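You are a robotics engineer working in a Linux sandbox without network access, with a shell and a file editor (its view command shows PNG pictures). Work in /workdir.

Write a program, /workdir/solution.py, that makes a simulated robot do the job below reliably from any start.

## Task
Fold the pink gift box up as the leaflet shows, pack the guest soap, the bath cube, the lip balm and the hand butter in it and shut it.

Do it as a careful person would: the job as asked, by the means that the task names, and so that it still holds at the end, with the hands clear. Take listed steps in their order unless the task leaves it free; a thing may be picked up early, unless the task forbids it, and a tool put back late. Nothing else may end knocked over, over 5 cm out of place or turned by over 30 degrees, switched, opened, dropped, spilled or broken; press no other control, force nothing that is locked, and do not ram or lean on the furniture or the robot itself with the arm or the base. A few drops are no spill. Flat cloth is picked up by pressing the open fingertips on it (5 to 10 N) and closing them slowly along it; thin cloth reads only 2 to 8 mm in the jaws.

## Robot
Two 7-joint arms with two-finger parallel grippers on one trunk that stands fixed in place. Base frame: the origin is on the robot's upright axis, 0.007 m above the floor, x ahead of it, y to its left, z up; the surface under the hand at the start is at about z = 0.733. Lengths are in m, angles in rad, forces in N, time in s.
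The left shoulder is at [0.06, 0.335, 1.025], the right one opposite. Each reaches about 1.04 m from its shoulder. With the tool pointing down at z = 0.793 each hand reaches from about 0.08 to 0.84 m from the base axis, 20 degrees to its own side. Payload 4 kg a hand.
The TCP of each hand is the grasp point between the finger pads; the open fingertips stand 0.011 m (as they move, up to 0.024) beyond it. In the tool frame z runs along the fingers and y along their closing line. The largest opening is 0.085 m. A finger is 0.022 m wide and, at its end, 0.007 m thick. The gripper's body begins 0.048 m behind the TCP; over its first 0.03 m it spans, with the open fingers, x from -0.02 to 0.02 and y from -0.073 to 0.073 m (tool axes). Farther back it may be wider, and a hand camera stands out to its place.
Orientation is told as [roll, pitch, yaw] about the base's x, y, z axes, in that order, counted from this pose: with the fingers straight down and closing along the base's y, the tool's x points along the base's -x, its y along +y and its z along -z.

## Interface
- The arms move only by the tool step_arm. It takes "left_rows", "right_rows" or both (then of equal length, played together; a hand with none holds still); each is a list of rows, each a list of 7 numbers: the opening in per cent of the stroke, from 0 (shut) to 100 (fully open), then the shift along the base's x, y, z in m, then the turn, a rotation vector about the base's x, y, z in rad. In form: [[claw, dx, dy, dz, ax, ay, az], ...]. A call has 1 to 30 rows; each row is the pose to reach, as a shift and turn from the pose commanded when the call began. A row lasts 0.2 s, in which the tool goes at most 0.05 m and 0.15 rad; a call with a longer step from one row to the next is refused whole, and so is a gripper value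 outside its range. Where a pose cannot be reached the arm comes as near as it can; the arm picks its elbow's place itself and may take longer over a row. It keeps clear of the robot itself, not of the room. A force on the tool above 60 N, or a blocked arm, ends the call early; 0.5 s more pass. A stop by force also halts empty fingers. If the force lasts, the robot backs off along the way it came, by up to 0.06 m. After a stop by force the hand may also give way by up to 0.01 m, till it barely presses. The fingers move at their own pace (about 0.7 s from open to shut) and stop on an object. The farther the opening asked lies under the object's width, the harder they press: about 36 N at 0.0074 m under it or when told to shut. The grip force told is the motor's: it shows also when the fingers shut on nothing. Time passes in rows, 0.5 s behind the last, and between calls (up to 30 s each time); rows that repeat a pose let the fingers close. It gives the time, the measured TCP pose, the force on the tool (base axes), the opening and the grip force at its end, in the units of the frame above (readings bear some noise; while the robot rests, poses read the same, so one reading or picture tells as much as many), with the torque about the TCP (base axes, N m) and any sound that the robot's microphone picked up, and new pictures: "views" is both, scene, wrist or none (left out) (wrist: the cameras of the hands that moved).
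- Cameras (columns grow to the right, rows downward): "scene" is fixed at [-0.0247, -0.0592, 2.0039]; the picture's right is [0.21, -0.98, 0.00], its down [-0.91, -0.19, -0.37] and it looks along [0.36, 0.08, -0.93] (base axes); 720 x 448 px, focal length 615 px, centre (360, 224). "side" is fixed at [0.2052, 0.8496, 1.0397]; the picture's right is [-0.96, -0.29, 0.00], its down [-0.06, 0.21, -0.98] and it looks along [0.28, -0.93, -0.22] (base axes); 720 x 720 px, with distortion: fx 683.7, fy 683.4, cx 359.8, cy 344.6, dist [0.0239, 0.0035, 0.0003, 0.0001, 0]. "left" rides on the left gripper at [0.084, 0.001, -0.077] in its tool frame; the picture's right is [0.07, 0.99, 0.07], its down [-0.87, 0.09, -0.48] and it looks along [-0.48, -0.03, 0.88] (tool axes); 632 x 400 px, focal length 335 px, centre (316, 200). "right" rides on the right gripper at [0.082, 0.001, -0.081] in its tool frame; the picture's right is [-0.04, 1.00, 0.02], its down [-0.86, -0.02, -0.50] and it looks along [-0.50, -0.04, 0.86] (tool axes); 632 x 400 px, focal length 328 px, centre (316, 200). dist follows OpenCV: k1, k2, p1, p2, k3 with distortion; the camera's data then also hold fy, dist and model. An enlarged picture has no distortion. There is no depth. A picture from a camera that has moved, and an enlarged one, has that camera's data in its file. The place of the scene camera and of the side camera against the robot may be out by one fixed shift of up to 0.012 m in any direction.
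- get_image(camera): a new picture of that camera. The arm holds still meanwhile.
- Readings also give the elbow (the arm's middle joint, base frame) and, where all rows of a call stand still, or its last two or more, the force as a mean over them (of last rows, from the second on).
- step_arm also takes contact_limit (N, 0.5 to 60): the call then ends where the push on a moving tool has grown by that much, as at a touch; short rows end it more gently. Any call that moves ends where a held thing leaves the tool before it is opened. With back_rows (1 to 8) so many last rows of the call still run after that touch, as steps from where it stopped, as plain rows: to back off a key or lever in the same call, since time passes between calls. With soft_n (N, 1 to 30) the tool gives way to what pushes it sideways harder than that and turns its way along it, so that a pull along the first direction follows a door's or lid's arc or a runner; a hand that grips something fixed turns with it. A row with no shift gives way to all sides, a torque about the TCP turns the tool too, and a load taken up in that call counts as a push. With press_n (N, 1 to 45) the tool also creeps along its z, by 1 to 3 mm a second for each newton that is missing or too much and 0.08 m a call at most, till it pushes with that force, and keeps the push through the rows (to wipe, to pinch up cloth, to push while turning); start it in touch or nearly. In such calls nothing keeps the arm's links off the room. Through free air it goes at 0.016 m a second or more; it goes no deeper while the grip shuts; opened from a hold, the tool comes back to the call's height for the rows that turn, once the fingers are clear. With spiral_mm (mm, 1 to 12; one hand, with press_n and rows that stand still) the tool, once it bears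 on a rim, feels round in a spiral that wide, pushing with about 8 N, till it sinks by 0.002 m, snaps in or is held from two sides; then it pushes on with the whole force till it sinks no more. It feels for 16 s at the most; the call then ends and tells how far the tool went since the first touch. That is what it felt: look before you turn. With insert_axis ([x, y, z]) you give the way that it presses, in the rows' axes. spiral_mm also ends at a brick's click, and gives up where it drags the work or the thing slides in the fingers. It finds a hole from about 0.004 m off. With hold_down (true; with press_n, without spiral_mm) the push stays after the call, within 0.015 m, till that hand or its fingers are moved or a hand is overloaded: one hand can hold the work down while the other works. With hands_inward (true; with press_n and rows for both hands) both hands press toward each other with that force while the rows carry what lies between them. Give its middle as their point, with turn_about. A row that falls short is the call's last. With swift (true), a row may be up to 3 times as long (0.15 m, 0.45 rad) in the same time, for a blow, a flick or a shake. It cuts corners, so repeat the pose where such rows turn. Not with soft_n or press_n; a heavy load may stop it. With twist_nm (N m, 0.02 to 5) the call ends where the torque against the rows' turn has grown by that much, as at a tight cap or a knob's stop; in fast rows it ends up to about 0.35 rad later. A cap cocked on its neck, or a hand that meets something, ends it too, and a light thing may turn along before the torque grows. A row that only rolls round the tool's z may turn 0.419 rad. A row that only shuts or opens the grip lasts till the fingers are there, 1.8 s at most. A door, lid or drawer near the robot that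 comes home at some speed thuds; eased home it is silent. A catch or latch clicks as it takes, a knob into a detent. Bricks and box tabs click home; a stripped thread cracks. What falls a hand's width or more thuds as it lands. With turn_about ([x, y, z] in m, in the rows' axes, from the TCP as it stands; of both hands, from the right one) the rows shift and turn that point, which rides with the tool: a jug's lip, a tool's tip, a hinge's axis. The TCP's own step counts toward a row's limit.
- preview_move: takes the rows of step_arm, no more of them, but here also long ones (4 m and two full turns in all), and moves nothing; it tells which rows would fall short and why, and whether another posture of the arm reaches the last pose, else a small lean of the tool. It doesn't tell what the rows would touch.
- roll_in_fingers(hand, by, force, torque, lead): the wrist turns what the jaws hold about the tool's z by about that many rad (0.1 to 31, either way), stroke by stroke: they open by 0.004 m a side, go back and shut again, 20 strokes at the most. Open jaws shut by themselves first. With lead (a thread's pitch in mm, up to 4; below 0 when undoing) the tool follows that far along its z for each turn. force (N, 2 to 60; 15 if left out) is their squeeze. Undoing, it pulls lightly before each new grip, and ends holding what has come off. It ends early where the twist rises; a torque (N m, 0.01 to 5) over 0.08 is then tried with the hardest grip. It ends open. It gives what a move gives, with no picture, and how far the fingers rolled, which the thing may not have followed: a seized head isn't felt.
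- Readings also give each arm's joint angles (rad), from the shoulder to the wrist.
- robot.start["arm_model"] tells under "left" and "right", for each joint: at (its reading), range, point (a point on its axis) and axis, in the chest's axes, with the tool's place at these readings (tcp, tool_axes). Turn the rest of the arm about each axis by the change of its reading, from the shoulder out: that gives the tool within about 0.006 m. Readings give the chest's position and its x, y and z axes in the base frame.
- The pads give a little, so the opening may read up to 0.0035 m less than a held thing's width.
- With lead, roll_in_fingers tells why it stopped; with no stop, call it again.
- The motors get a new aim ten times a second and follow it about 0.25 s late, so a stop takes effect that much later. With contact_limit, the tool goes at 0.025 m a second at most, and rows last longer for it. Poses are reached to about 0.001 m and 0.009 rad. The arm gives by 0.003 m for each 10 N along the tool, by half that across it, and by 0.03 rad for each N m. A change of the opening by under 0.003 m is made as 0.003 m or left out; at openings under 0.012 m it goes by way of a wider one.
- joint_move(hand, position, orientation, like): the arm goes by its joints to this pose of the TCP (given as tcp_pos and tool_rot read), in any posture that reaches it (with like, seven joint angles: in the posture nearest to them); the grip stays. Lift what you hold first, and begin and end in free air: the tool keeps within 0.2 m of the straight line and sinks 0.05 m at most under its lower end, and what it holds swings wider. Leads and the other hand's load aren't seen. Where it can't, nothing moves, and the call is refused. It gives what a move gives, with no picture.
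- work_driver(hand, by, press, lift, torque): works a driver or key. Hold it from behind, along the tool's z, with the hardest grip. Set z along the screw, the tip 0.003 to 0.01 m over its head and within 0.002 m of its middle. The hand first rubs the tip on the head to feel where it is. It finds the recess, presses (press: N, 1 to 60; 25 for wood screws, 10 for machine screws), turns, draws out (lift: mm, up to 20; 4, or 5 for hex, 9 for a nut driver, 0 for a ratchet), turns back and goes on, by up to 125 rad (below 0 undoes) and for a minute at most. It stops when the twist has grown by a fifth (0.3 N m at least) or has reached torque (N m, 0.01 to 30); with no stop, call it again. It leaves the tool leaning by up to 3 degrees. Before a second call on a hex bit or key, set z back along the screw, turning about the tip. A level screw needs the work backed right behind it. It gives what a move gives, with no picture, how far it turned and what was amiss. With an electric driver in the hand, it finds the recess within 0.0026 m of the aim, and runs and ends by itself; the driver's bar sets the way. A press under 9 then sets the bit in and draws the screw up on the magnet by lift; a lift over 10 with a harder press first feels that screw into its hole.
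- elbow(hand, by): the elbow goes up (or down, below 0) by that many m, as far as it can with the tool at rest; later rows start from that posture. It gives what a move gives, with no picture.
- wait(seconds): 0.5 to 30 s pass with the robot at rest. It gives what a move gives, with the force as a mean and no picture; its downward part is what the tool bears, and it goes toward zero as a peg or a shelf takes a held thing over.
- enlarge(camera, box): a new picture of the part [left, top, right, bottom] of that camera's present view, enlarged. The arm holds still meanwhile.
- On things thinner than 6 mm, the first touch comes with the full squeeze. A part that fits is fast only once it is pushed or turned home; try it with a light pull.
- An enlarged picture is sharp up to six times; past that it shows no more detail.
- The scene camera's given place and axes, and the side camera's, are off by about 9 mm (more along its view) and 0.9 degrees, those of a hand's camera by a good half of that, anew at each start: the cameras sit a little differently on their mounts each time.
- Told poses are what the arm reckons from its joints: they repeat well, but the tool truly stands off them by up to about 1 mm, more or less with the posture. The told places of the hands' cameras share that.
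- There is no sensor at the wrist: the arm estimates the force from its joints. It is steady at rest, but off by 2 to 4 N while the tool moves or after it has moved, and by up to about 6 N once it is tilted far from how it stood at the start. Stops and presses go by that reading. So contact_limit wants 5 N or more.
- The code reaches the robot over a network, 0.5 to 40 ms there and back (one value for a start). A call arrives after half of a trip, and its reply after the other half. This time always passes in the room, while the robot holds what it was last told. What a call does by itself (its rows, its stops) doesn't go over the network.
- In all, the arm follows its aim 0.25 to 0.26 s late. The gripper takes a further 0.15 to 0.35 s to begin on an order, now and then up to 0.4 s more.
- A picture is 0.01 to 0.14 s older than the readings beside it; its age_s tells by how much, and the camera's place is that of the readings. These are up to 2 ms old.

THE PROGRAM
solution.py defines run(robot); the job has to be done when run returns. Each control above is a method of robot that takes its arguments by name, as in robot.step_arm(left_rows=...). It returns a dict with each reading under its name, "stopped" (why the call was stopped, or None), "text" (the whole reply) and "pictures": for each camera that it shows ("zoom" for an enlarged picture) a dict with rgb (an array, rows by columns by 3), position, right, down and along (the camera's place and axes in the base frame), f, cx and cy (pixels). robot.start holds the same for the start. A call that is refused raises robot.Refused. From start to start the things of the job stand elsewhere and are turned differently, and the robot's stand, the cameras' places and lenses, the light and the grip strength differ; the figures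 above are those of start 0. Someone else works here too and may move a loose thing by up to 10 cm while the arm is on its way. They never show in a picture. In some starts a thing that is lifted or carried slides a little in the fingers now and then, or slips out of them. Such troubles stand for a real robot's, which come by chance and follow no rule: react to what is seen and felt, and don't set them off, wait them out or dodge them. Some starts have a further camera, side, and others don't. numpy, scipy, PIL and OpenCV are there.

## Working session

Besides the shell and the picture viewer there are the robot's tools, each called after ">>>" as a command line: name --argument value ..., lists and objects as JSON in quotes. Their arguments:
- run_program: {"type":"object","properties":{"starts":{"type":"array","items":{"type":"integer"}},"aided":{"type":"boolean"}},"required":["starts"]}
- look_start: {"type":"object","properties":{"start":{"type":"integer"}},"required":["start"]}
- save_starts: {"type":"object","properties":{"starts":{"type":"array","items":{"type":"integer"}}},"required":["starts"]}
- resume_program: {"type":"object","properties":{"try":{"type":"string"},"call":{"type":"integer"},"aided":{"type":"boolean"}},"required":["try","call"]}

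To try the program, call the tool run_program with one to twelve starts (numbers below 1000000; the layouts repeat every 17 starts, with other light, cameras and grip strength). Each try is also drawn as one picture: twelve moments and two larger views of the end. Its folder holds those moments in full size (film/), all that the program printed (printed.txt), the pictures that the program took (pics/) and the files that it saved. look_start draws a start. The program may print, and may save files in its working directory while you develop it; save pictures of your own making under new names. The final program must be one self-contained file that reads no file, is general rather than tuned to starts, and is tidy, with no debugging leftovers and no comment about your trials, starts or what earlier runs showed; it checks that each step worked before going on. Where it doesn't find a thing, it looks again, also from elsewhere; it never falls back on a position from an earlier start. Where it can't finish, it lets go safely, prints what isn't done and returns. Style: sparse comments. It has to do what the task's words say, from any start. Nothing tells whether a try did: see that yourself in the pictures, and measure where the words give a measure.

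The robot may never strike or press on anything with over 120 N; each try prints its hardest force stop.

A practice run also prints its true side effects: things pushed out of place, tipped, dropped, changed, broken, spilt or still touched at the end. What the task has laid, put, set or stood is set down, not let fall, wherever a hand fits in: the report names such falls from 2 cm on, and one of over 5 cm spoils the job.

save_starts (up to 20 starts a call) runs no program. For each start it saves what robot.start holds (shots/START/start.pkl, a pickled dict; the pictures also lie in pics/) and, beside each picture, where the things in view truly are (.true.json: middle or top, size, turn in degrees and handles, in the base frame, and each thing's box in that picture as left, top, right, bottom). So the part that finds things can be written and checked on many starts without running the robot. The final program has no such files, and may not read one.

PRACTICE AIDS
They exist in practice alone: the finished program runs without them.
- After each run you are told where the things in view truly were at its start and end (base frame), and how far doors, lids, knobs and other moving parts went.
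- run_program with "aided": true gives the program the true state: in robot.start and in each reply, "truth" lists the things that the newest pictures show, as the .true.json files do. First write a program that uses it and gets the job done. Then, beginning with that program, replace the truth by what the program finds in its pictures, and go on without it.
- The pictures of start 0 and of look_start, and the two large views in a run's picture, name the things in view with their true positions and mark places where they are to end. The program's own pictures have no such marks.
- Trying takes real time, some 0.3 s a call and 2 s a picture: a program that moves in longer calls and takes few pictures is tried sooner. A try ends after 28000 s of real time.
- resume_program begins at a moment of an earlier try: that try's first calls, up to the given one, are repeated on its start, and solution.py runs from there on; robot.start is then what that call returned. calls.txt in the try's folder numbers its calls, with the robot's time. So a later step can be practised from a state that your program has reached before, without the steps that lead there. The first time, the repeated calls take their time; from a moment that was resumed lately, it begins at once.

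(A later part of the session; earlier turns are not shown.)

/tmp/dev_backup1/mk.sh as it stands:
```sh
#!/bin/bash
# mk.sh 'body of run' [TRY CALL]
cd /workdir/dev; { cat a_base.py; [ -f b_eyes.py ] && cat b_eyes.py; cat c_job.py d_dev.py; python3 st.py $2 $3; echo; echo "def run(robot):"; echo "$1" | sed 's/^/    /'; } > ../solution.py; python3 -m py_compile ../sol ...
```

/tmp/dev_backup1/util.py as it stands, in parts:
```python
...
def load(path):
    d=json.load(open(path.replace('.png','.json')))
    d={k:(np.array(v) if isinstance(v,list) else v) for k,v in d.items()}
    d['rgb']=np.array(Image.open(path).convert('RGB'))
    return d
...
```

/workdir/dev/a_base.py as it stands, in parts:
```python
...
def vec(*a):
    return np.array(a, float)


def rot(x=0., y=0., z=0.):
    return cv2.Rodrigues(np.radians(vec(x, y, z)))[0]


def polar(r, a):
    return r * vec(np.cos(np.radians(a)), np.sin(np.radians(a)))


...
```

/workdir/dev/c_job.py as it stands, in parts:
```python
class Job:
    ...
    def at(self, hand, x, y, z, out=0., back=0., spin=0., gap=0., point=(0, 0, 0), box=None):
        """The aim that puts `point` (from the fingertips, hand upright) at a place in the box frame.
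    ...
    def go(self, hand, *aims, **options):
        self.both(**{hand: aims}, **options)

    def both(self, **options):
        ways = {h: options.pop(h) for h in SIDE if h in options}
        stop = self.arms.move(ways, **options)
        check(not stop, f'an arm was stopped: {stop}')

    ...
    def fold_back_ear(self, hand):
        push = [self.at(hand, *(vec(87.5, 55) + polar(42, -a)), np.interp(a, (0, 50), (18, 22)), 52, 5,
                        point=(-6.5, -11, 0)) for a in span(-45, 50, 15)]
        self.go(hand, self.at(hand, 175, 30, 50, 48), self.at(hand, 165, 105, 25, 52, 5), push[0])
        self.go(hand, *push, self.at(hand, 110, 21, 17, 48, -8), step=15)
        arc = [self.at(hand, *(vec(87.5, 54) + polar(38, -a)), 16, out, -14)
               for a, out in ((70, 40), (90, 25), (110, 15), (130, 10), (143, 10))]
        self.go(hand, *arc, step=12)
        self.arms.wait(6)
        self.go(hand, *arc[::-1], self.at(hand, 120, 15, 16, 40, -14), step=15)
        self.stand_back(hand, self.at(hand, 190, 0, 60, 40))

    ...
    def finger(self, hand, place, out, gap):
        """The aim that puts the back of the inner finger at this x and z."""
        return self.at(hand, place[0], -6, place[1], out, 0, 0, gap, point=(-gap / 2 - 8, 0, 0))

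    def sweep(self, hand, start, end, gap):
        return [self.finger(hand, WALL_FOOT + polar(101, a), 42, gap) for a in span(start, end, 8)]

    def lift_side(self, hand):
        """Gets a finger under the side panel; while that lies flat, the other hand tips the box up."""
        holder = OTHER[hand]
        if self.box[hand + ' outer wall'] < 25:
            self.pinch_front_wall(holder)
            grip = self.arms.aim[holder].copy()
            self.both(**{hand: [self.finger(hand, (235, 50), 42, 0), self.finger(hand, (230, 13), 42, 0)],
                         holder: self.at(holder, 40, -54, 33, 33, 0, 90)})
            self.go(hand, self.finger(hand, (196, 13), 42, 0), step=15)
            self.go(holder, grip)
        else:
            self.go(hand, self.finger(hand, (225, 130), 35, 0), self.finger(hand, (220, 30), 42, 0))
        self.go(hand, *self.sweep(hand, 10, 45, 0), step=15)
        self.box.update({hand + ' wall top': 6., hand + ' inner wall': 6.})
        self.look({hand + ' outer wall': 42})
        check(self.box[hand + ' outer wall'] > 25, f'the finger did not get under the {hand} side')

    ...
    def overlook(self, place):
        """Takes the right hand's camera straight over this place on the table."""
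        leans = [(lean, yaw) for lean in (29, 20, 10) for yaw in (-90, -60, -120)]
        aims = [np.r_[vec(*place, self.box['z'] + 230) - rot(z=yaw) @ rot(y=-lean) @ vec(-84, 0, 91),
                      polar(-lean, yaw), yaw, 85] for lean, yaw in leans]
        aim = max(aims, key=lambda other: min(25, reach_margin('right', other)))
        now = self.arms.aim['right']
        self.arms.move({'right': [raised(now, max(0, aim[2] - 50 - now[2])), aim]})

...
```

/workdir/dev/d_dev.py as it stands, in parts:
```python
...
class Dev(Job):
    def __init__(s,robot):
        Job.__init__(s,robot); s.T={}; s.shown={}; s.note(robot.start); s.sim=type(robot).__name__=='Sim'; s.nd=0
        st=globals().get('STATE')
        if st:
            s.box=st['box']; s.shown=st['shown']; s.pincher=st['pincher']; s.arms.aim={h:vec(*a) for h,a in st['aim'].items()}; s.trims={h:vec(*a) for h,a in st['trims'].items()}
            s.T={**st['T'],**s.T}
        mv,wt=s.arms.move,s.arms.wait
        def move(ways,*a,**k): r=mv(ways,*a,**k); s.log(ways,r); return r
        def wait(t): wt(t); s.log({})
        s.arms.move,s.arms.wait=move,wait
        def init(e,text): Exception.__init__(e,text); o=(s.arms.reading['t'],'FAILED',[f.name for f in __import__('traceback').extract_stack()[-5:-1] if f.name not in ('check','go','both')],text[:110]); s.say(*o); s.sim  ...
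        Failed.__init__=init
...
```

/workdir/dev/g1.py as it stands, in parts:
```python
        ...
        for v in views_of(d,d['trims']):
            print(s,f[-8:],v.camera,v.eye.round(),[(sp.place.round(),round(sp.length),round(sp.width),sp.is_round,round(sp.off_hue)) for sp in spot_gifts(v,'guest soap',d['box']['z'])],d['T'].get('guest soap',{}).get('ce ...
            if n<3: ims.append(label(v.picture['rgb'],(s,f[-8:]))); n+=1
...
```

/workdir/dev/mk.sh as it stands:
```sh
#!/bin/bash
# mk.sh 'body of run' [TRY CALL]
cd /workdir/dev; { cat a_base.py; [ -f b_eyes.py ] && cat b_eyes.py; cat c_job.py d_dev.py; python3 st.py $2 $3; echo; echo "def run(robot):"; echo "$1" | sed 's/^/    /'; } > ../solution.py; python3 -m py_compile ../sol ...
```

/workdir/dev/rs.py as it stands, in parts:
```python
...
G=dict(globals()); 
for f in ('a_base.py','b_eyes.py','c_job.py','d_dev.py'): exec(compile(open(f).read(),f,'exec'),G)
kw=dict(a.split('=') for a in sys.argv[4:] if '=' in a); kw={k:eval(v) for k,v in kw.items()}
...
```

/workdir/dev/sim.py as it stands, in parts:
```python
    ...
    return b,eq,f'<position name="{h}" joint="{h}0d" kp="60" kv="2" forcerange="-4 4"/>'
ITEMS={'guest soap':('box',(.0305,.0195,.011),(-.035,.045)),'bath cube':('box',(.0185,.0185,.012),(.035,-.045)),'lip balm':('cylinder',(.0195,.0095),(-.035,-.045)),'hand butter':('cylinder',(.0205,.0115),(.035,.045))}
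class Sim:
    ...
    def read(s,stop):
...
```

View /tmp/m.png

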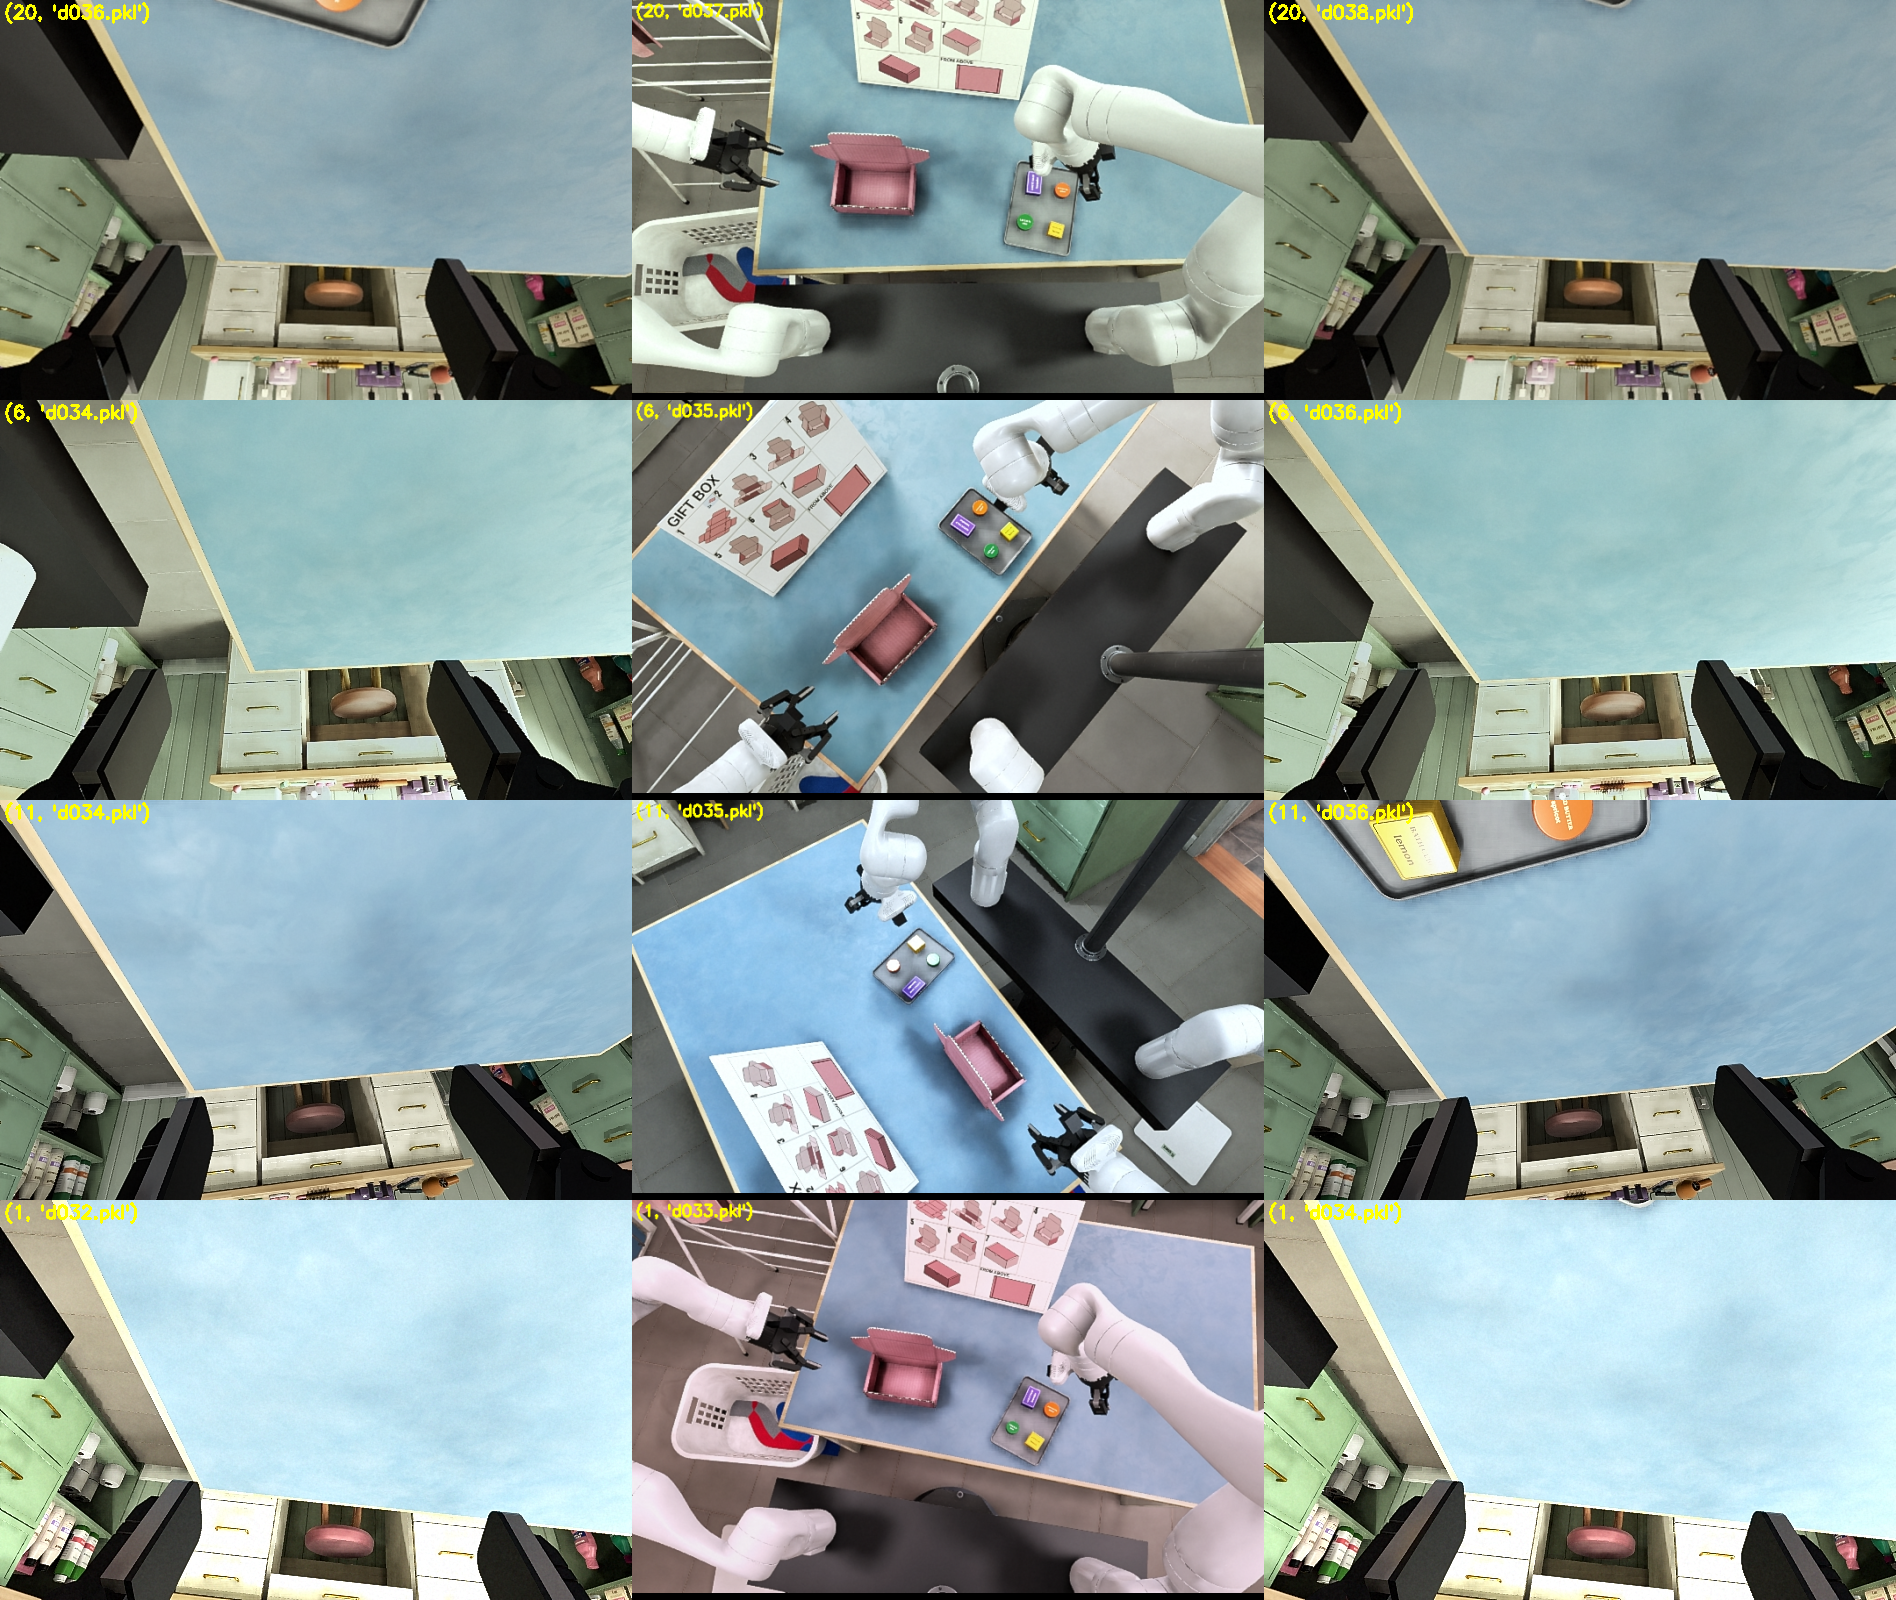

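```bash
cd /workdir/dev && python3 - <<'E'
import re
s=open('c_job.py').read()
s=s.replace("rot(z=yaw) @ rot(y=-lean) @ vec(-84, 0, 91),\n                      polar(-lean, yaw), yaw, 85]","rot(z=yaw) @ rot(y=lean) @ vec(-84, 0, 91),\n                      polar(lean, yaw), yaw, 85]")
open('c_job.py','w').write(s)
import json,numpy as np
last={}
for l in open('../runs/040_start11/states.txt'):
    d=json.loads(l)
    for n in ('guest soap','bath cube','lip balm','hand butter','tray'):
        for k in d['T']:
            if n in k:
                c=np.array(d['T'][k]['centre'])*1000
                if k not in last or np.linalg.norm(c-last[k])>1.5: print(d['t'],d['fn'],k,c,np.round(d['aim']['right'])); last[k]=c
E
cat st.py; for s in 20 6 11 1; do grep -n "LOOK.* fold " ../runs/040_start$s/log.txt; done; grep DRAG ../runs/040_start11/log.txt
```

```text
3.9 park guest soap [ 418. -242.  758.] [ 492. -388.  992.    0.   -0.   -0.   85.]
3.9 park bath cube [ 334. -319.  760.] [ 492. -388.  992.    0.   -0.   -0.   85.]
3.9 park lip balm [ 327. -251.  757.] [ 492. -388.  992.    0.   -0.   -0.   85.]
3.9 park hand butter [ 424. -306.  758.] [ 492. -388.  992.    0.   -0.   -0.   85.]
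3.9 park gift tray [ 375. -277.  750.] [ 492. -388.  992.    0.   -0.   -0.   85.]
334.1 lift_side guest soap [ 420. -212.  761.] [ 393. -141.  751.   -3.  -42.   -4.    0.]
334.1 lift_side bath cube [ 335. -314.  760.] [ 393. -141.  751.   -3.  -42.   -4.    0.]
334.1 lift_side lip balm [ 328. -246.  757.] [ 393. -141.  751.   -3.  -42.   -4.    0.]
334.1 lift_side hand butter [ 426. -300.  758.] [ 393. -141.  751.   -3.  -42.   -4.    0.]
334.1 lift_side gift tray [ 377. -272.  750.] [ 393. -141.  751.   -3.  -42.   -4.    0.]
336.5 lift_side guest soap [ 420. -212.  758.] [ 395. -107.  811.   -3.  -42.   -4.    0.]
import sys,json,os
if len(sys.argv)>2 and os.path.exists(f'/workdir/runs/{sys.argv[1]}/states.txt'):
    d='/workdir/runs/'+sys.argv[1]
    t=[float(l.split()[1]) for l in open(d+'/calls.txt') if l.split()[0]==sys.argv[2]][0]
    S=[json.loads(l) for l in open(d+'/states.txt')]
    print('STATE =',[s for s in S if s['t']<t+.11][-1])
158:433.0 LOOK d35 fold moved 2 match 0.93 low~92 row~92
149:422.6 LOOK d33 fold moved 2 match 0.94 low~91 row~91
156:419.3 LOOK d33 fold moved 4 match 0.93 low~91 row~92
142:385.9 LOOK d31 fold moved 1 match 0.94 low~91 row~91
DRAG [368 52 753 -114] goal [410 64 753 -92] now [405 62 744 -98]
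DRAG [405 62 744 -98] goal [410 64 753 -92] now [411 64 744 -95]
```

```bash
cd /workdir/runs && awk '$1>322 && $1<338' 040_start11/log.txt | cut -c1-170; head -3 040_start11/calls.txt; for p in "20 433.0" "6 422.6" "11 419.3" "1 385.9"; do set -- $p; awk -v t=$2 '$2+0>t-0.3 && $2+0<t+0.4' 040_start$1/calls.txt | cut -c1-60; done; cd ../dev; python3 - <<'E'
import json,glob,numpy as np
exec(open('a_base.py').read())
for s in range(17):
    T={}
    for f in glob.glob(f'../shots/{s}/pics/*.true.json')+glob.glob(f'../shots/{s}/*.true.json'):
        d=json.load(open(f))
        for t in (d if isinstance(d,list) else d.get('things',[])): T[t['name']]=t
    b=T['pink gift box']; t=T['gift tray']
    print(s,np.round(np.array(b['centre'][:2])*1000),b['yaw'],np.round(np.array(t['centre'][:2])*1000),t['yaw'],t['size'],'dy',round(1000*(b['centre'][1]-t['centre'][1])))
E
```

```text
323.7 LOOK d28 ront_wall moved 0 match 0.91
326.7 ront_wall fw=90
328.2 ront_wall Le[1 0 1]F[1 1 10]
329.2 LOOK d29 ront_wall moved 1 match 0.88
333.0 lift_side box[0 -0 12 0 6] fw=86
334.1 lift_side box[0 -0 13 0 6]
334.8 lift_side row=10 rwt=5 fw=90 riw=4
336.5 lift_side row=41 rwt=8 riw=7
337.5 LOOK d30 lift_side moved 1 match 0.89 row~43
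1 3.9 s step_arm
2 16.8 s joint_move
3 17.8 s wait
279 433.0 s wait
280 433.0 s get_image
281 433.0 s get_image
271 422.6 s wait
272 422.6 s get_image
273 422.7 s get_image
263 419.3 s wait
264 419.3 s get_image
265 419.3 s get_image
250 385.9 s wait
251 385.9 s get_image
252 386.0 s get_image
0 [401. 168.] -143.0 [ 395. -156.] -90.0 [0.142, 0.193, 0.012] dy 324Traceback (most recent call last):
  File "<stdin>", line 8, in <module>
KeyError: 'gift tray'
```

```bash
cd /workdir/dev && wc -l sim.py rs.py && cat rs.py flt.sh && sed -n 1,75p sim.py | cut -c1-220
```

```text
  131 sim.py
   18 rs.py
  149 total
"""rs.py LOAD SAVE 'code' [film] [k=v ...]"""
import sys,pickle,os; os.chdir('/workdir/dev')
from sim import *
G=dict(globals()); 
for f in ('a_base.py','b_eyes.py','c_job.py','d_dev.py'): exec(compile(open(f).read(),f,'exec'),G)
kw=dict(a.split('=') for a in sys.argv[4:] if '=' in a); kw={k:eval(v) for k,v in kw.items()}
view={k:kw.pop(k) for k in ('eye','at','f') if k in kw}
s=Sim(**kw); s.film='film' in sys.argv; s.view=view
K=('cmd','g','gt','rest','peak','latched')
if sys.argv[1]!='-':
    st=pickle.load(open('/tmp/st_'+sys.argv[1],'rb')); s.d.qpos[:]=st['q']; s.m.qpos_spring[:]=st['qs']; s.d.time=st['t']
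    for k in K: setattr(s,k,st[k])
    s.crease(0); mujoco.mj_forward(s.m,s.d); s.start=s.read(None)
j=G['Dev'](s); j.look()
if sys.argv[1]!='-': j.arms.aim=st['aim']; j.shown=st['shown']; j.pincher=st.get('pincher')
try: exec(sys.argv[3],dict(G,j=j,s=s))
finally: s.sheet()
pickle.dump(dict({k:getattr(s,k) for k in K},q=s.d.qpos.copy(),qs=s.m.qpos_spring.copy(),t=s.d.time,aim=j.arms.aim,shown=j.shown,pincher=j.pincher),open('/tmp/st_'+sys.argv[2],'wb'))
sed 's/[LR]pad.fw:[0-9]*//; s/ [lr][fb]e.[lr][a-z]*:[0-9]\b//g; s/ [A-Za-z]*\/[A-Za-z]*:[0-3]\b//g; s/  */ /g' | grep -v '^[0-9.]* [a-z_>]* \(box[^]]*] \)\?| *$'
import sys,os; sys.path.insert(0,os.path.dirname(__file__))
import numpy as np, mujoco, cv2
from a_base import *
from PIL import Image
PANELS={n:((None if n=='floor' else 'floor' if p[0]=='table' else p[0]),*(((0,0),(0,0)) if n=='floor' else p[1:3]),p[3]) for n,p in PANELS.items()}
def S(*a): return ' '.join('%g'%x for x in np.r_[a])
def short(n): return ''.join('G' if w=='wing' else w[0] for w in n.split())
def bar(a,b,hx,ht,name):
    a,b=vec(*a),vec(*b); d=b-a
    return f'<geom name="{name}" class="h" type="box" pos="{S(0,(a+b)/2)}" size="{S(hx,np.hypot(*d)/2,ht)}" euler="{np.degrees(np.arctan2(d[1],d[0]))} 0 0"/>'
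def hand(h,mu):
    f='';eq='';act=''
    for k in (0,1):
        n=f'{h}{k}'
        f+=f'''<body euler="0 0 {180*k}" gravcomp="1"><body pos="0 .0306 .0549" gravcomp="1"><joint name="{n}d" axis="1 0 0" class="f" range="-1 45.7" solreflimit=".003 1" solimplimit=".99 .999 .001"/>
        {bar((0,0),(.036,-.0043),.0115,.006,n+'drv')}{bar((.0315,-.00376),(.0376,.0435),.0115,.006,n+'cpl')}
        <body pos="0 .0376 .0435" gravcomp="1"><joint name="{n}f" axis="-1 0 0" class="f"/>{bar((.005,-.002),(-.021,.0075),.0135,.0065,n+'knu')}
        <geom name="{n}pad" class="h" type="box" pos="0 -.02225 .03225" size=".011 .00325 .01875" friction="{mu}" priority="1"/>
        <geom name="{n}bak" class="h" type="box" pos="0 -.01575 .028" size=".011 .00325 .017" friction="{mu}" priority="1"/></body></body>
        <body pos="0 .0132 .0609" gravcomp="1"><joint name="{n}s" axis="1 0 0" class="f"/>{bar((0,0),(.037,.044),.0185,.006,n+'lnk')}</body></body>'''
        eq+=f'<joint joint1="{n}f" joint2="{h}0d"/><joint joint1="{n}s" joint2="{h}0d"/>'
    eq+=f'<joint joint1="{h}1d" joint2="{h}0d"/>'
    sl=''.join(f'<joint name="{h}{a}" type="slide" axis="{S(np.eye(3)[i])}" stiffness="{k}" damping="90" armature="1"/>' for i,(a,k) in enumerate(zip('xyz',(1200,1200,2500))))
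    b=f'''<body name="{h}" gravcomp="1">{sl}<joint name="{h}r" type="ball" stiffness="40" damping="2" armature=".02"/>
    <inertial pos="0 0 0" mass=".3" diaginertia=".001 .001 .001"/><body pos="0 0 -.1388" gravcomp="1">
    <geom name="{h}_body" class="h" type="box" pos="0 0 .05" size=".03 .0425 .025"/><geom name="{h}_wrist" class="h" type="cylinder" pos="0 0 -.085" size=".045 .115"/>
    <geom name="{h}_cam" class="h" type="box" pos=".088 0 .046" size=".015 .018 .015" euler="0 -29 0"/><geom name="{h}_brk" class="h" type="box" pos=".06 0 .035" size=".025 .005 .004"/>{f}</body></body>'''
    return b,eq,f'<position name="{h}" joint="{h}0d" kp="60" kv="2" forcerange="-4 4"/>'
ITEMS={'guest soap':('box',(.0305,.0195,.011),(-.035,.045)),'bath cube':('box',(.0185,.0185,.012),(.035,-.045)),'lip balm':('cylinder',(.0195,.0095),(-.035,-.045)),'hand butter':('cylinder',(.0205,.0115),(.035,.045))}
class Sim:
    class Refused(Exception): pass
    def __init__(s,keep=.565,mu=.9,muc=.5,mut=.5,stiff=1.,edge=-.15,tuck_latch=False):
        s.keep=keep; s.stiff=stiff; s.tuck_latch=tuck_latch
        meshes=[]; s.L={}
        def body(n,pp):
            par,p,ax,out=PANELS[n]; p=vec(*p,0)/1000; out=np.array(out,float)
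            out=out/1000-p[:2]
            meshes.append(f'<mesh name="{n}" vertex="{S(np.ravel([[x,y,z] for x,y in out for z in (-.0015,.0015)]))}"/>')
            if par: on=out[np.abs(out@vec(ax[1],ax[0]))<1e-5]; s.L[n]=np.linalg.norm(on[0]-on[1])
            j=f'<joint name="{n}" axis="{S(ax,0)}" damping=".002" armature="2e-5" frictionloss="{.075*s.L[n]}" solreffriction=".003 1" solimpfriction=".999 .9999 .001"/>' if par else '<freejoint name="box"/>'
            return f'<body name="{n}" pos="{S(p-pp)}" {"" if par else "euler=%s0 0 -90%s"%(chr(34),chr(34))}>{j}<geom name="{short(n)}" type="mesh" mesh="{n}" density="170" friction="{muc}" contype="1" conaffinity="7"/>'
        bx=body('floor',-vec(.4,.15,.7415)); H=[hand(h,mu) for h in 'LR']
        it=''.join(f'<body name="{n}" pos="{S(.46+p[1],-.2-p[0],.74+z[-1])}"><freejoint/><geom name="{n.split()[1]}" type="{t}" size="{S(z)}" density="900" friction=".5" conaffinity="7"/></body>' for n,(t,z,p) in ITEMS.i
        xml=f'''<mujoco><option timestep=".001" integrator="implicitfast" cone="elliptic" impratio="10"><flag multiccd="enable"/></option>
        <default><geom solref=".003 1" solimp=".97 .995 .001"/><equality solref=".003 1" solimp=".99 .999 .001"/><default class="h"><geom density="100"/></default><default class="f"><joint armature=".003" damping=".02"/>
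        <asset>{''.join(meshes)}</asset><worldbody><geom name="table" type="box" pos="{.4+edge+.4} 0 .72" size=".4 .7 .02" friction="{mut}" conaffinity="7"/>
        {bx}{it}{H[0][0].replace('class="h"','class="h" contype="2" conaffinity="4"')}{H[1][0].replace('class="h"','class="h" contype="4" conaffinity="2"')}</worldbody>
        <contact>{''.join(f'<exclude body1="floor" body2="{n}"/>' for n in PANELS if 'ear' in n)}</contact><equality>{H[0][1]}{H[1][1]}</equality><actuator>{H[0][2]}{H[1][2]}</actuator></mujoco>'''
        s.m=m=mujoco.MjModel.from_xml_string(xml); s.d=d=mujoco.MjData(m)
        s.cmd={'left':(vec(.44,.3,1.06),TOOL_DOWN),'right':(vec(.5,-.2,1.04),TOOL_DOWN)}; s.g={'left':0.,'right':0.}; s.gt=dict(s.g)
        for h in SIDE:
            s.setaim(h,*s.cmd[h]); a=s.adr(h); d.qpos[a:a+7]=m.qpos_spring[a:a+7]
        s.N=list(s.L); s.ja=np.array([m.joint(n).qposadr[0] for n in s.N]); s.ji=np.array([m.joint(n).id for n in s.N]); s.Ls=np.array([s.L[n] for n in s.N])*stiff
        s.rest=np.zeros(len(s.N)); s.peak=s.rest.copy(); s.latched=set(); s.sound=''
        s.crease(0); mujoco.mj_forward(m,d); s.start=s.read(None); s.frames=[]; s.cont={}
    def adr(s,h): return s.m.joint(h[0].upper()+'x').qposadr[0]
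    def setaim(s,h,p,R):
        a=s.adr(h); s.m.qpos_spring[a:a+3]=p; q=np.zeros(4); mujoco.mju_mat2Quat(q,np.ravel(R)); s.m.qpos_spring[a+3:a+7]=q
    def crease(s,dt):
        q=s.d.qpos[s.ja]; s.peak=np.maximum(s.peak,abs(q)); br=s.peak>.22
        sg=np.sign(q); r=s.rest*sg; a=abs(q)
        r=np.where(br&(a>.1),np.maximum(r,(s.keep-.11)*a),r); r=np.where(br,r+np.maximum(s.keep*a-r,0)*dt/3,r); s.rest=np.where(sg!=0,r*sg,s.rest)
        s.m.qpos_spring[s.ja]=s.rest; s.m.jnt_stiffness[s.ji]=s.Ls*np.where(br,np.minimum(5.5,1.1/((1.11-s.keep)*np.maximum(s.peak,.1))),5.5)
        for sd in SIDE:
            i=[s.N.index(sd+x) for x in (' outer wall',' wall top',' inner wall')]
            b=s.d.body(sd+' inner wall'); f=s.d.body('floor')
            t=f.xmat.reshape(3,3).T@(b.xpos+b.xmat.reshape(3,3)@vec(SIDE[sd]*.0578,0,0)-f.xpos)
            if sd not in s.latched and abs(t[0]*SIDE[sd]-.084)<.0015 and t[2]<.0022 and dt: s.latched.add(sd); s.sound+='heard: click, click'
            if sd in s.latched: s.m.qpos_spring[s.ja[i]]=np.pi/2; s.m.jnt_stiffness[s.ji[i]]=3; s.m.dof_damping[s.m.jnt_dofadr[s.ji[i]]]=.05; s.m.dof_armature[s.m.jnt_dofadr[s.ji[i]]]=5e-4
    def tick(s,dt=.01):
        for i,h in enumerate(SIDE):
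            s.g[h]+=np.clip(s.gt[h]-s.g[h],-1.15*dt,1.15*dt); s.d.ctrl[i]=s.g[h]
        mujoco.mj_step(s.m,s.d,10); s.crease(dt)
        s.k=getattr(s,'k',0)+1
        if s.k%4==0:
```

```bash
cd /workdir/dev && cat > st.py <<'E'
import sys,json,os
a=sys.argv[1:]; out=[]
for run,call in zip(a[::2],a[1::2]):
    d='/workdir/runs/'+run
    t=[float(l.split()[1]) for l in open(d+'/calls.txt') if l.split()[0]==call][0]
    S=[json.loads(l) for l in open(d+'/states.txt')]
    out.append([s for s in S if s['t']<t+.11][-1])
if out: print('STATES =',out)
E
sed -i 's/python3 st.py $2 $3;/python3 st.py "${@:2}";/' mk.sh
python3 - <<'E'
s=open('d_dev.py').read()
s=s.replace("st=globals().get('STATE')\n","st=min(globals().get('STATES',[]),key=lambda q:abs(q['t']-robot.start['t']),default=None)\n")
open('d_dev.py','w').write(s)
s=open('c_job.py').read()
s=s.replace("""self.both(**{hand: [self.finger(hand, (235, 50), 42, 0), self.finger(hand, (230, 13), 42, 0)],
                         holder: self.at(holder, 40, -54, 33, 33, 0, 90)})
            self.go(hand, self.finger(hand, (196, 13), 42, 0), step=15)""","""self.both(**{hand: [self.finger(hand, (232, 75), 42, 0), self.finger(hand, (226, 25), 42, 0)],
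                         holder: [grip, self.at(holder, 40, -54, 35, 37, 0, 90)]})
            self.go(hand, self.finger(hand, (194, 25), 42, 0), step=15)""")
s=s.replace("self.sweep(hand, 10, 45, 0)","self.sweep(hand, 15, 45, 0)")
s=s.replace("self.at(hand, 165, 105, 25, 52, 5)","self.at(hand, 162, 105, 34, 52, 5)")
open('c_job.py','w').write(s)
E
./mk.sh 'j=Dev(robot)
for n in GIFTS: j.pack(n)
j.shut()' 040_start20 281 040_start6 273 040_start11 265 040_start1 252
```

```text
(no output)
```

>>> resume_program --try "040_start20" --call 281 --aided true

```text
start 20: the program crashed; ended at 730 s after 221 calls; force stops 0; side effects: gift box flap is still touched; gift box left roll is still touched; picture: runs/041_start20/film.png
truly, at the start (base frame, m): pink gift box middle [0.373, 0.164, 0.744], turned -39.0 degrees; guest soap middle [0.397, -0.187, 0.757], turned -8.0 degrees; pink gift box inside top [0.376, 0.167, 0.746], turned -39.0 degrees; bath cube middle [0.281, -0.23, 0.758], turned -108.0 degrees; lip balm middle [0.302, -0.161, 0.756], turned -102.0 degrees; hand butter middle [0.378, -0.253, 0.758], turned -102.0 degrees; pink gift box right back ear middle [0.511, 0.158, 0.744], turned to 0.0 degrees (shut 90.0, open 0.0); pink gift box right wall top middle [0.492, 0.068, 0.744], turned to 0.0 degrees (shut 90.0, open 0.0); pink gift box right inner wall middle [0.517, 0.048, 0.744], turned to 0.0 degrees (shut 90.0, open 0.0); pink gift box right outer wall middle [0.467, 0.088, 0.744], turned to -0.0 degrees (shut 90.0, open 0.0); leaflet middle [0.749, 0.03, 0.876], turned -98.0 degrees; pink gift box right lid wing middle [0.555, 0.229, 0.744], turned to 0.0 degrees (shut 90.0, open 0.0); pink gift box right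 front ear middle [0.408, 0.031, 0.744], turned to -0.0 degrees (shut 90.0, open 0.0); pink gift box back wall middle [0.426, 0.229, 0.744], turned to -0.0 degrees (shut 90.0, open 0.0); pink gift box lid middle [0.477, 0.292, 0.744], turned to -0.0 degrees (shut 90.0, open 0.0); pink gift box front wall middle [0.321, 0.1, 0.744], turned to 0.0 degrees (shut 90.0, open 0.0)
truly, at the end (base frame, m): pink gift box middle [0.36, 0.201, 0.744], turned -88.0 degrees; guest soap middle [0.385, 0.166, 0.756], turned 91.0 degrees; pink gift box inside top [0.364, 0.201, 0.746], turned -88.0 degrees; bath cube middle [0.344, 0.158, 0.757], turned 1.0 degrees; lip balm middle [0.338, 0.233, 0.755], turned -11.0 degrees; hand butter middle [0.379, 0.241, 0.756], turned -13.0 degrees; pink gift box left wall top middle [0.357, 0.288, 0.802], turned to 93.0 degrees (shut 90.0, open 0.0); pink gift box tuck flap middle [0.318, 0.2, 0.834], turned to 107.1 degrees (shut 90.0, open 0.0); pink gift box left lid wing middle [0.355, 0.279, 0.813], turned to 95.0 degrees (shut 90.0, open 0.0); pink gift box left outer wall middle [0.357, 0.292, 0.774], turned to 90.4 degrees (shut 90.0, open 0.0); pink gift box left front ear middle [0.327, 0.287, 0.772], turned to 90.1 degrees (shut 90.0, open 0.0); pink gift box left inner wall middle [0.357, 0.284, 0.774], turned to 86.2 degrees (shut 90.0, open 0.0); pink gift box lid middle [0.369, 0.201, 0.831], turned to 56.5 degrees (shut 90.0, open 0.0); pink gift box left back ear middle [0.387, 0.289, 0.772], turned to 90.1 degrees (shut 90.0, open 0.0); pink gift box front wall middle [0.306, 0.199, 0.773], turned to 89.7 degrees (shut 90.0, open 0.0); pink gift box right lid wing middle [0.359, 0.124, 0.813], turned to 95.8 degrees (shut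 90.0, open 0.0)
truly, parts that move: pink gift box right back ear turns from 90 (shut) to 0 (open) degrees: 0 at the start, -53 to 159 on the way, 89.5 at the end; pink gift box right wall top turns from 90 (shut) to 0 (open) degrees: 0 at the start, -0.1 to 98.5 on the way, 89.2 at the end; pink gift box right inner wall turns from 90 (shut) to 0 (open) degrees: 0 at the start, -0.2 to 110 on the way, 90.1 at the end; pink gift box right outer wall turns from 90 (shut) to 0 (open) degrees: -0 at the start, -0 to 90.5 on the way, 89.5 at the end; pink gift box right lid wing turns from 90 (shut) to 0 (open) degrees: 0 at the start, -12.2 to 165.1 on the way, 95.8 at the end; pink gift box right front ear turns from 90 (shut) to 0 (open) degrees: -0 at the start, -28.2 to 158.6 on the way, 89.5 at the end; pink gift box back wall turns from 90 (shut) to 0 (open) degrees: -0 at the start, -0 to 154.4 on the way, 91 at the end; pink gift box lid turns from 90 (shut) to 0 (open) degrees: -0 at the start, -4.9 to 56.5 on the way, 56.5 at the end
676.8 FAILED ['tuck_lid_in'] an arm was stopped: out of reach
703.8 FAILED ['tuck_lid_in'] an arm was stopped: out of reach
729.7 FAILED ['tuck_lid_in'] an arm was stopped: out of reach
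Traceback (most recent call last):
  File "solution.py", line 1287, in run
    j.shut()
    ~~~~~~^^
  File "solution.py", line 1201, in shut
    self.attempt(self.close_lid, creases=('lid', 'tuck flap'))
    ~~~~~~~~~~~~^^^^^^^^^^^^^^^^^^^^^^^^^^^^^^^^^^^^^^^^^^^^^^
  File "solution.py", line 620, in attempt
    return step(*arguments)
  File "solution.py", line 1191, in close_lid
    self.tuck_lid_in()
    ~~~~~~~~~~~~~~~~^^
  File "solution.py", line 1178, in tuck_lid_in
    self.go('right', *map(self.on_corner, lids, (65, 90, flap)), step=5)
    ~~~~~~~^^^^^^^^^^^^^^^^^^^^^^^^^^^^^^^^^^^^^^^^^^^^^^^^^^^^^^^^^^^^^
  File "solution.py", line 569, in go
    self.both(**{hand: aims}, **options)
    ~~~~~~~~~^^^^^^^^^^^^^^^^^^^^^^^^^^^
  File "solution.py", line 574, in both
    check(not stop, f'an arm was stopped: {stop}')
    ~~~~~^^^^^^^^^^^^^^^^^^^^^^^^^^^^^^^^^^^^^^^^^
  File "solution.py", line 43, in check
    raise Failed(trouble)
<run_path>.Failed: an arm was stopped: out of reach
```

```bash
cd /workdir/runs; awk '!($1+0>690)' 041_start20/log.txt | cut -c1-230
```

```text
GIFT d1 guest soap [396 -186] 52x36 yaw -98 reach 172 [1 -1] [0.055, 0.035, 0.019]
443.0 pick Rgap55.2
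447.3 put Rgap55.2
448.7 put Rgap55.2
450.0 put Rgap55.2
460.3 LOOK d4 packed moved 0 match 0.93
PACKED guest soap True [33 25 14]
GIFT d7 bath cube [281 -230] 33x33 yaw -107 reach 64 [-0 -0] [0.032, 0.032, 0.023]
481.8 put Re[-1 -0 15]F[-0 -1 2] stopped in row 3 (right hand): the force on the tool changed by as much as was asked; the commanded pose now l
491.9 LOOK d10 packed moved 0 match 0.94
PACKED bath cube True [38 -17 15]
GIFT d12 lip balm [302 -160] 37x37 yaw -87 reach 107 [0 -1] [0.039, 0.039, 0.018]
523.9 LOOK d15 packed moved 0 match 0.94
PACKED lip balm True [-34 -19 13]
GIFT d17 hand butter [378 -253] 35x35 yaw -86 reach 111 [-0 -0] [0.036, 0.036, 0.021]
554.2 LOOK d20 packed moved 0 match 0.94
PACKED hand butter True [-37 25 14]
557.0 LOOK d21 ront_wall moved 1 match 0.92
560.4 ront_wall bw=89
561.1 ront_wall Le[-0 0 2]F[2 -0 8]
562.1 LOOK d22 ront_wall moved 1 match 0.82
579.4 tuck_flap Re[-1 -0 2]F[-8 -3 4] rlG=-12 l=4 tf=122
588.2 tuck_flap rlG=-1 l=1 tf=72
596.2 LOOK d23 tuck_flap moved 1 match 0.80 tf~73
602.0 fold_wing rlG=140
603.2 fold_wing rlG=165 l=-1
611.4 fold_wing rlG=135
613.9 fold_wing rlG=98
616.6 LOOK d24 fold_wing moved 1 match 0.83 rlG~98
622.2 LOOK d25 t_wall_go moved 1 match 0.90
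625.0 LOOK d26 ront_wall moved 1 match 0.84
626.3 ront_wall rlG=102
628.4 ront_wall rlG=98
629.1 ront_wall Re[-0 1 2]F[-1 0 8]
630.1 LOOK d27 ront_wall moved 1 match 0.81
635.3 fold_wing llG=137
636.6 fold_wing llG=161
644.7 fold_wing llG=134
647.0 fold_wing llG=95
649.3 LOOK d28 fold_wing moved 1 match 0.81 llG~95
651.3 t_wall_go rlG=96
654.3 LOOK d29 t_wall_go moved 4 match 0.89
658.1 hold_box Le[1 -0 13]F[-1 -1 31]
659.1 LOOK d30 hold_box moved 1 match 0.90
666.0 lower_lid l=23
668.8 lower_lid bw=91
669.8 LOOK d31 lower_lid moved 1 match 0.86 l~22
676.8 ck_lid_in Re[0 0 7]F[-0 -4 3] Rrot[6 -2 0] l=53 tf=105 right hand out of reach, approached as far as the arm can: row 17 (row 17: the arm would meet the robot's body
676.8 FAILED ['tuck_lid_in'] an arm was stopped: out of reach
678.7 let_go box[-8 6 0 2 0] l=55 tf=98
679.4 let_go box[-8 6 0 2 0]
681.4 let_go box[-8 6 0 2 0]
683.1 let_go box[-2 -13 0 1 0] l=30 tf=72
684.5 let_go Re[0 0 -3]F[-4 0 1] box[-2 -13 0 1 0]
687.2 let_go box[-2 -13 0 1 0]
688.2 attempt box[-2 -13 0 1 0]
688.2 LOOK d32 attempt moved 17 match 0.88 l~30 tf~72
```

View /workdir/runs/041_start20/film.png

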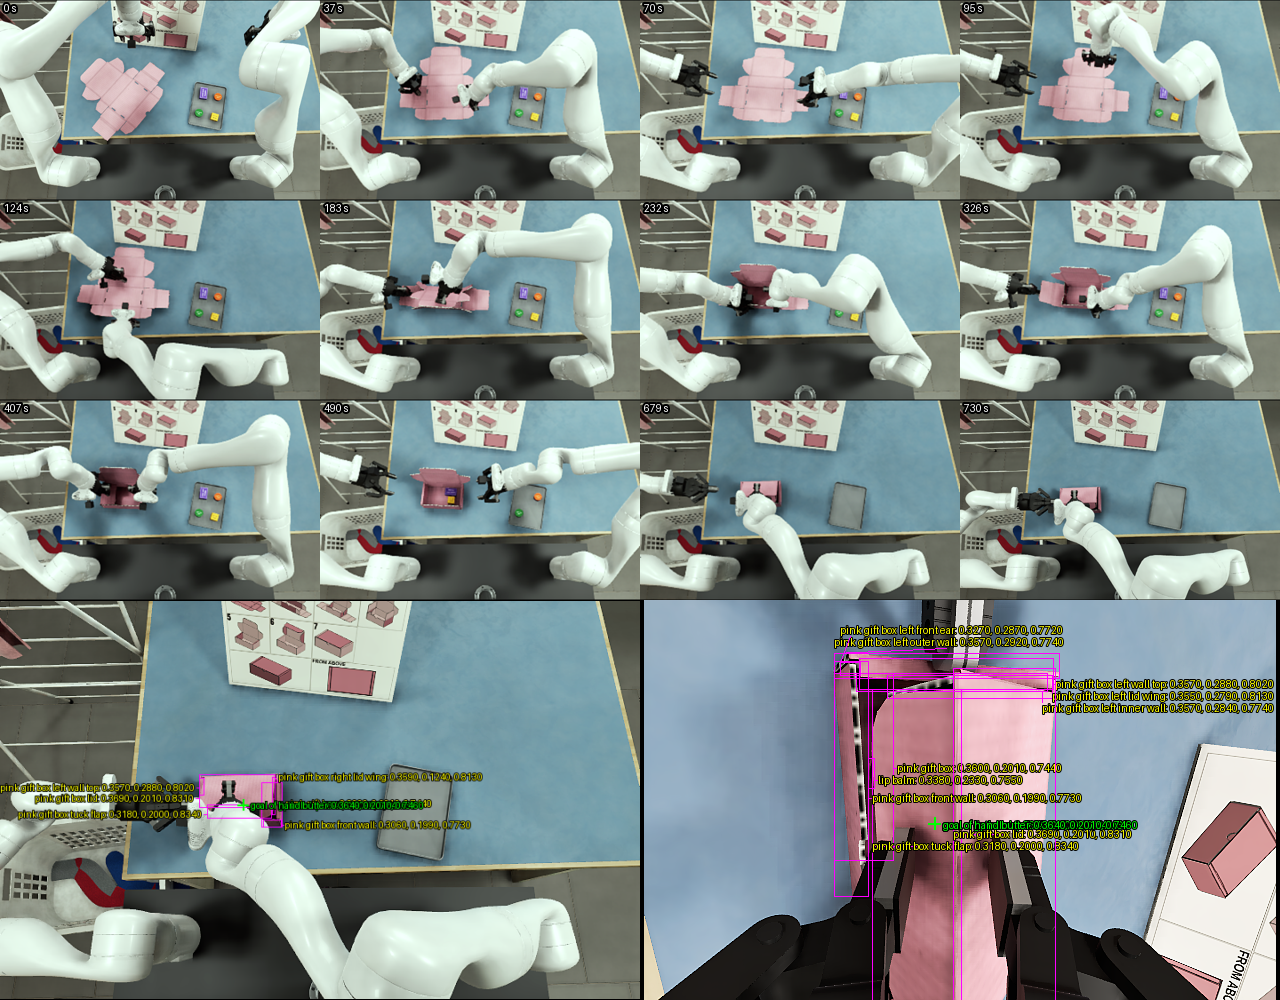

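```bash
cd /workdir/dev && ./mk.sh 'j=Dev(robot)
k=int(round(robot.start["left_tcp_pos"][0]*1e4))
j.park(170)
b=j.T["pink gift box"]; j.box.update(z=b["centre"][2]*1000+3,yaw=-90); j.box["back wall"]=90.
y=round(b["centre"][1]*1000)
for x in (480,450,420,400,380):
    j.box.update(x=x,y=y); out=[]
    j.arms.move({h:j.lookout(h) for h in SIDE})
    out.append(j.arms.move({"left":[j.at("left",120,-15,110,70,0,90),j.at("left",87.5,-15,70,80,0,90)]}))
    for way in ([j.at("right",130,100,180,35,5,90),j.at("right",10,90,150,28,8,90)],[j.lookout("right"),j.on_corner(31,45,30)],[j.on_corner(31,65),j.on_corner(45,90)],[j.on_corner(56,113)],[j.on_corner(71,113)],[j.on_corner(75,80),j.on_corner(80,30),j.on_corner(94,0)]):
        r=j.arms.move({"right":way}); out.append((r,fm((j.arms.measured("right")-way[-1])[:6])) if r or "out of reach" in j.arms.reading["text"] else "ok")
    print(x,y,*out)
    j.arms.move({"right":j.shifted("right",z=80)})
print([fm(j.on_corner(*a)[3:]) for a in ((31,65),(45,90),(56,113),(71,113),(75,80))])'
```

```text
(no output)
```

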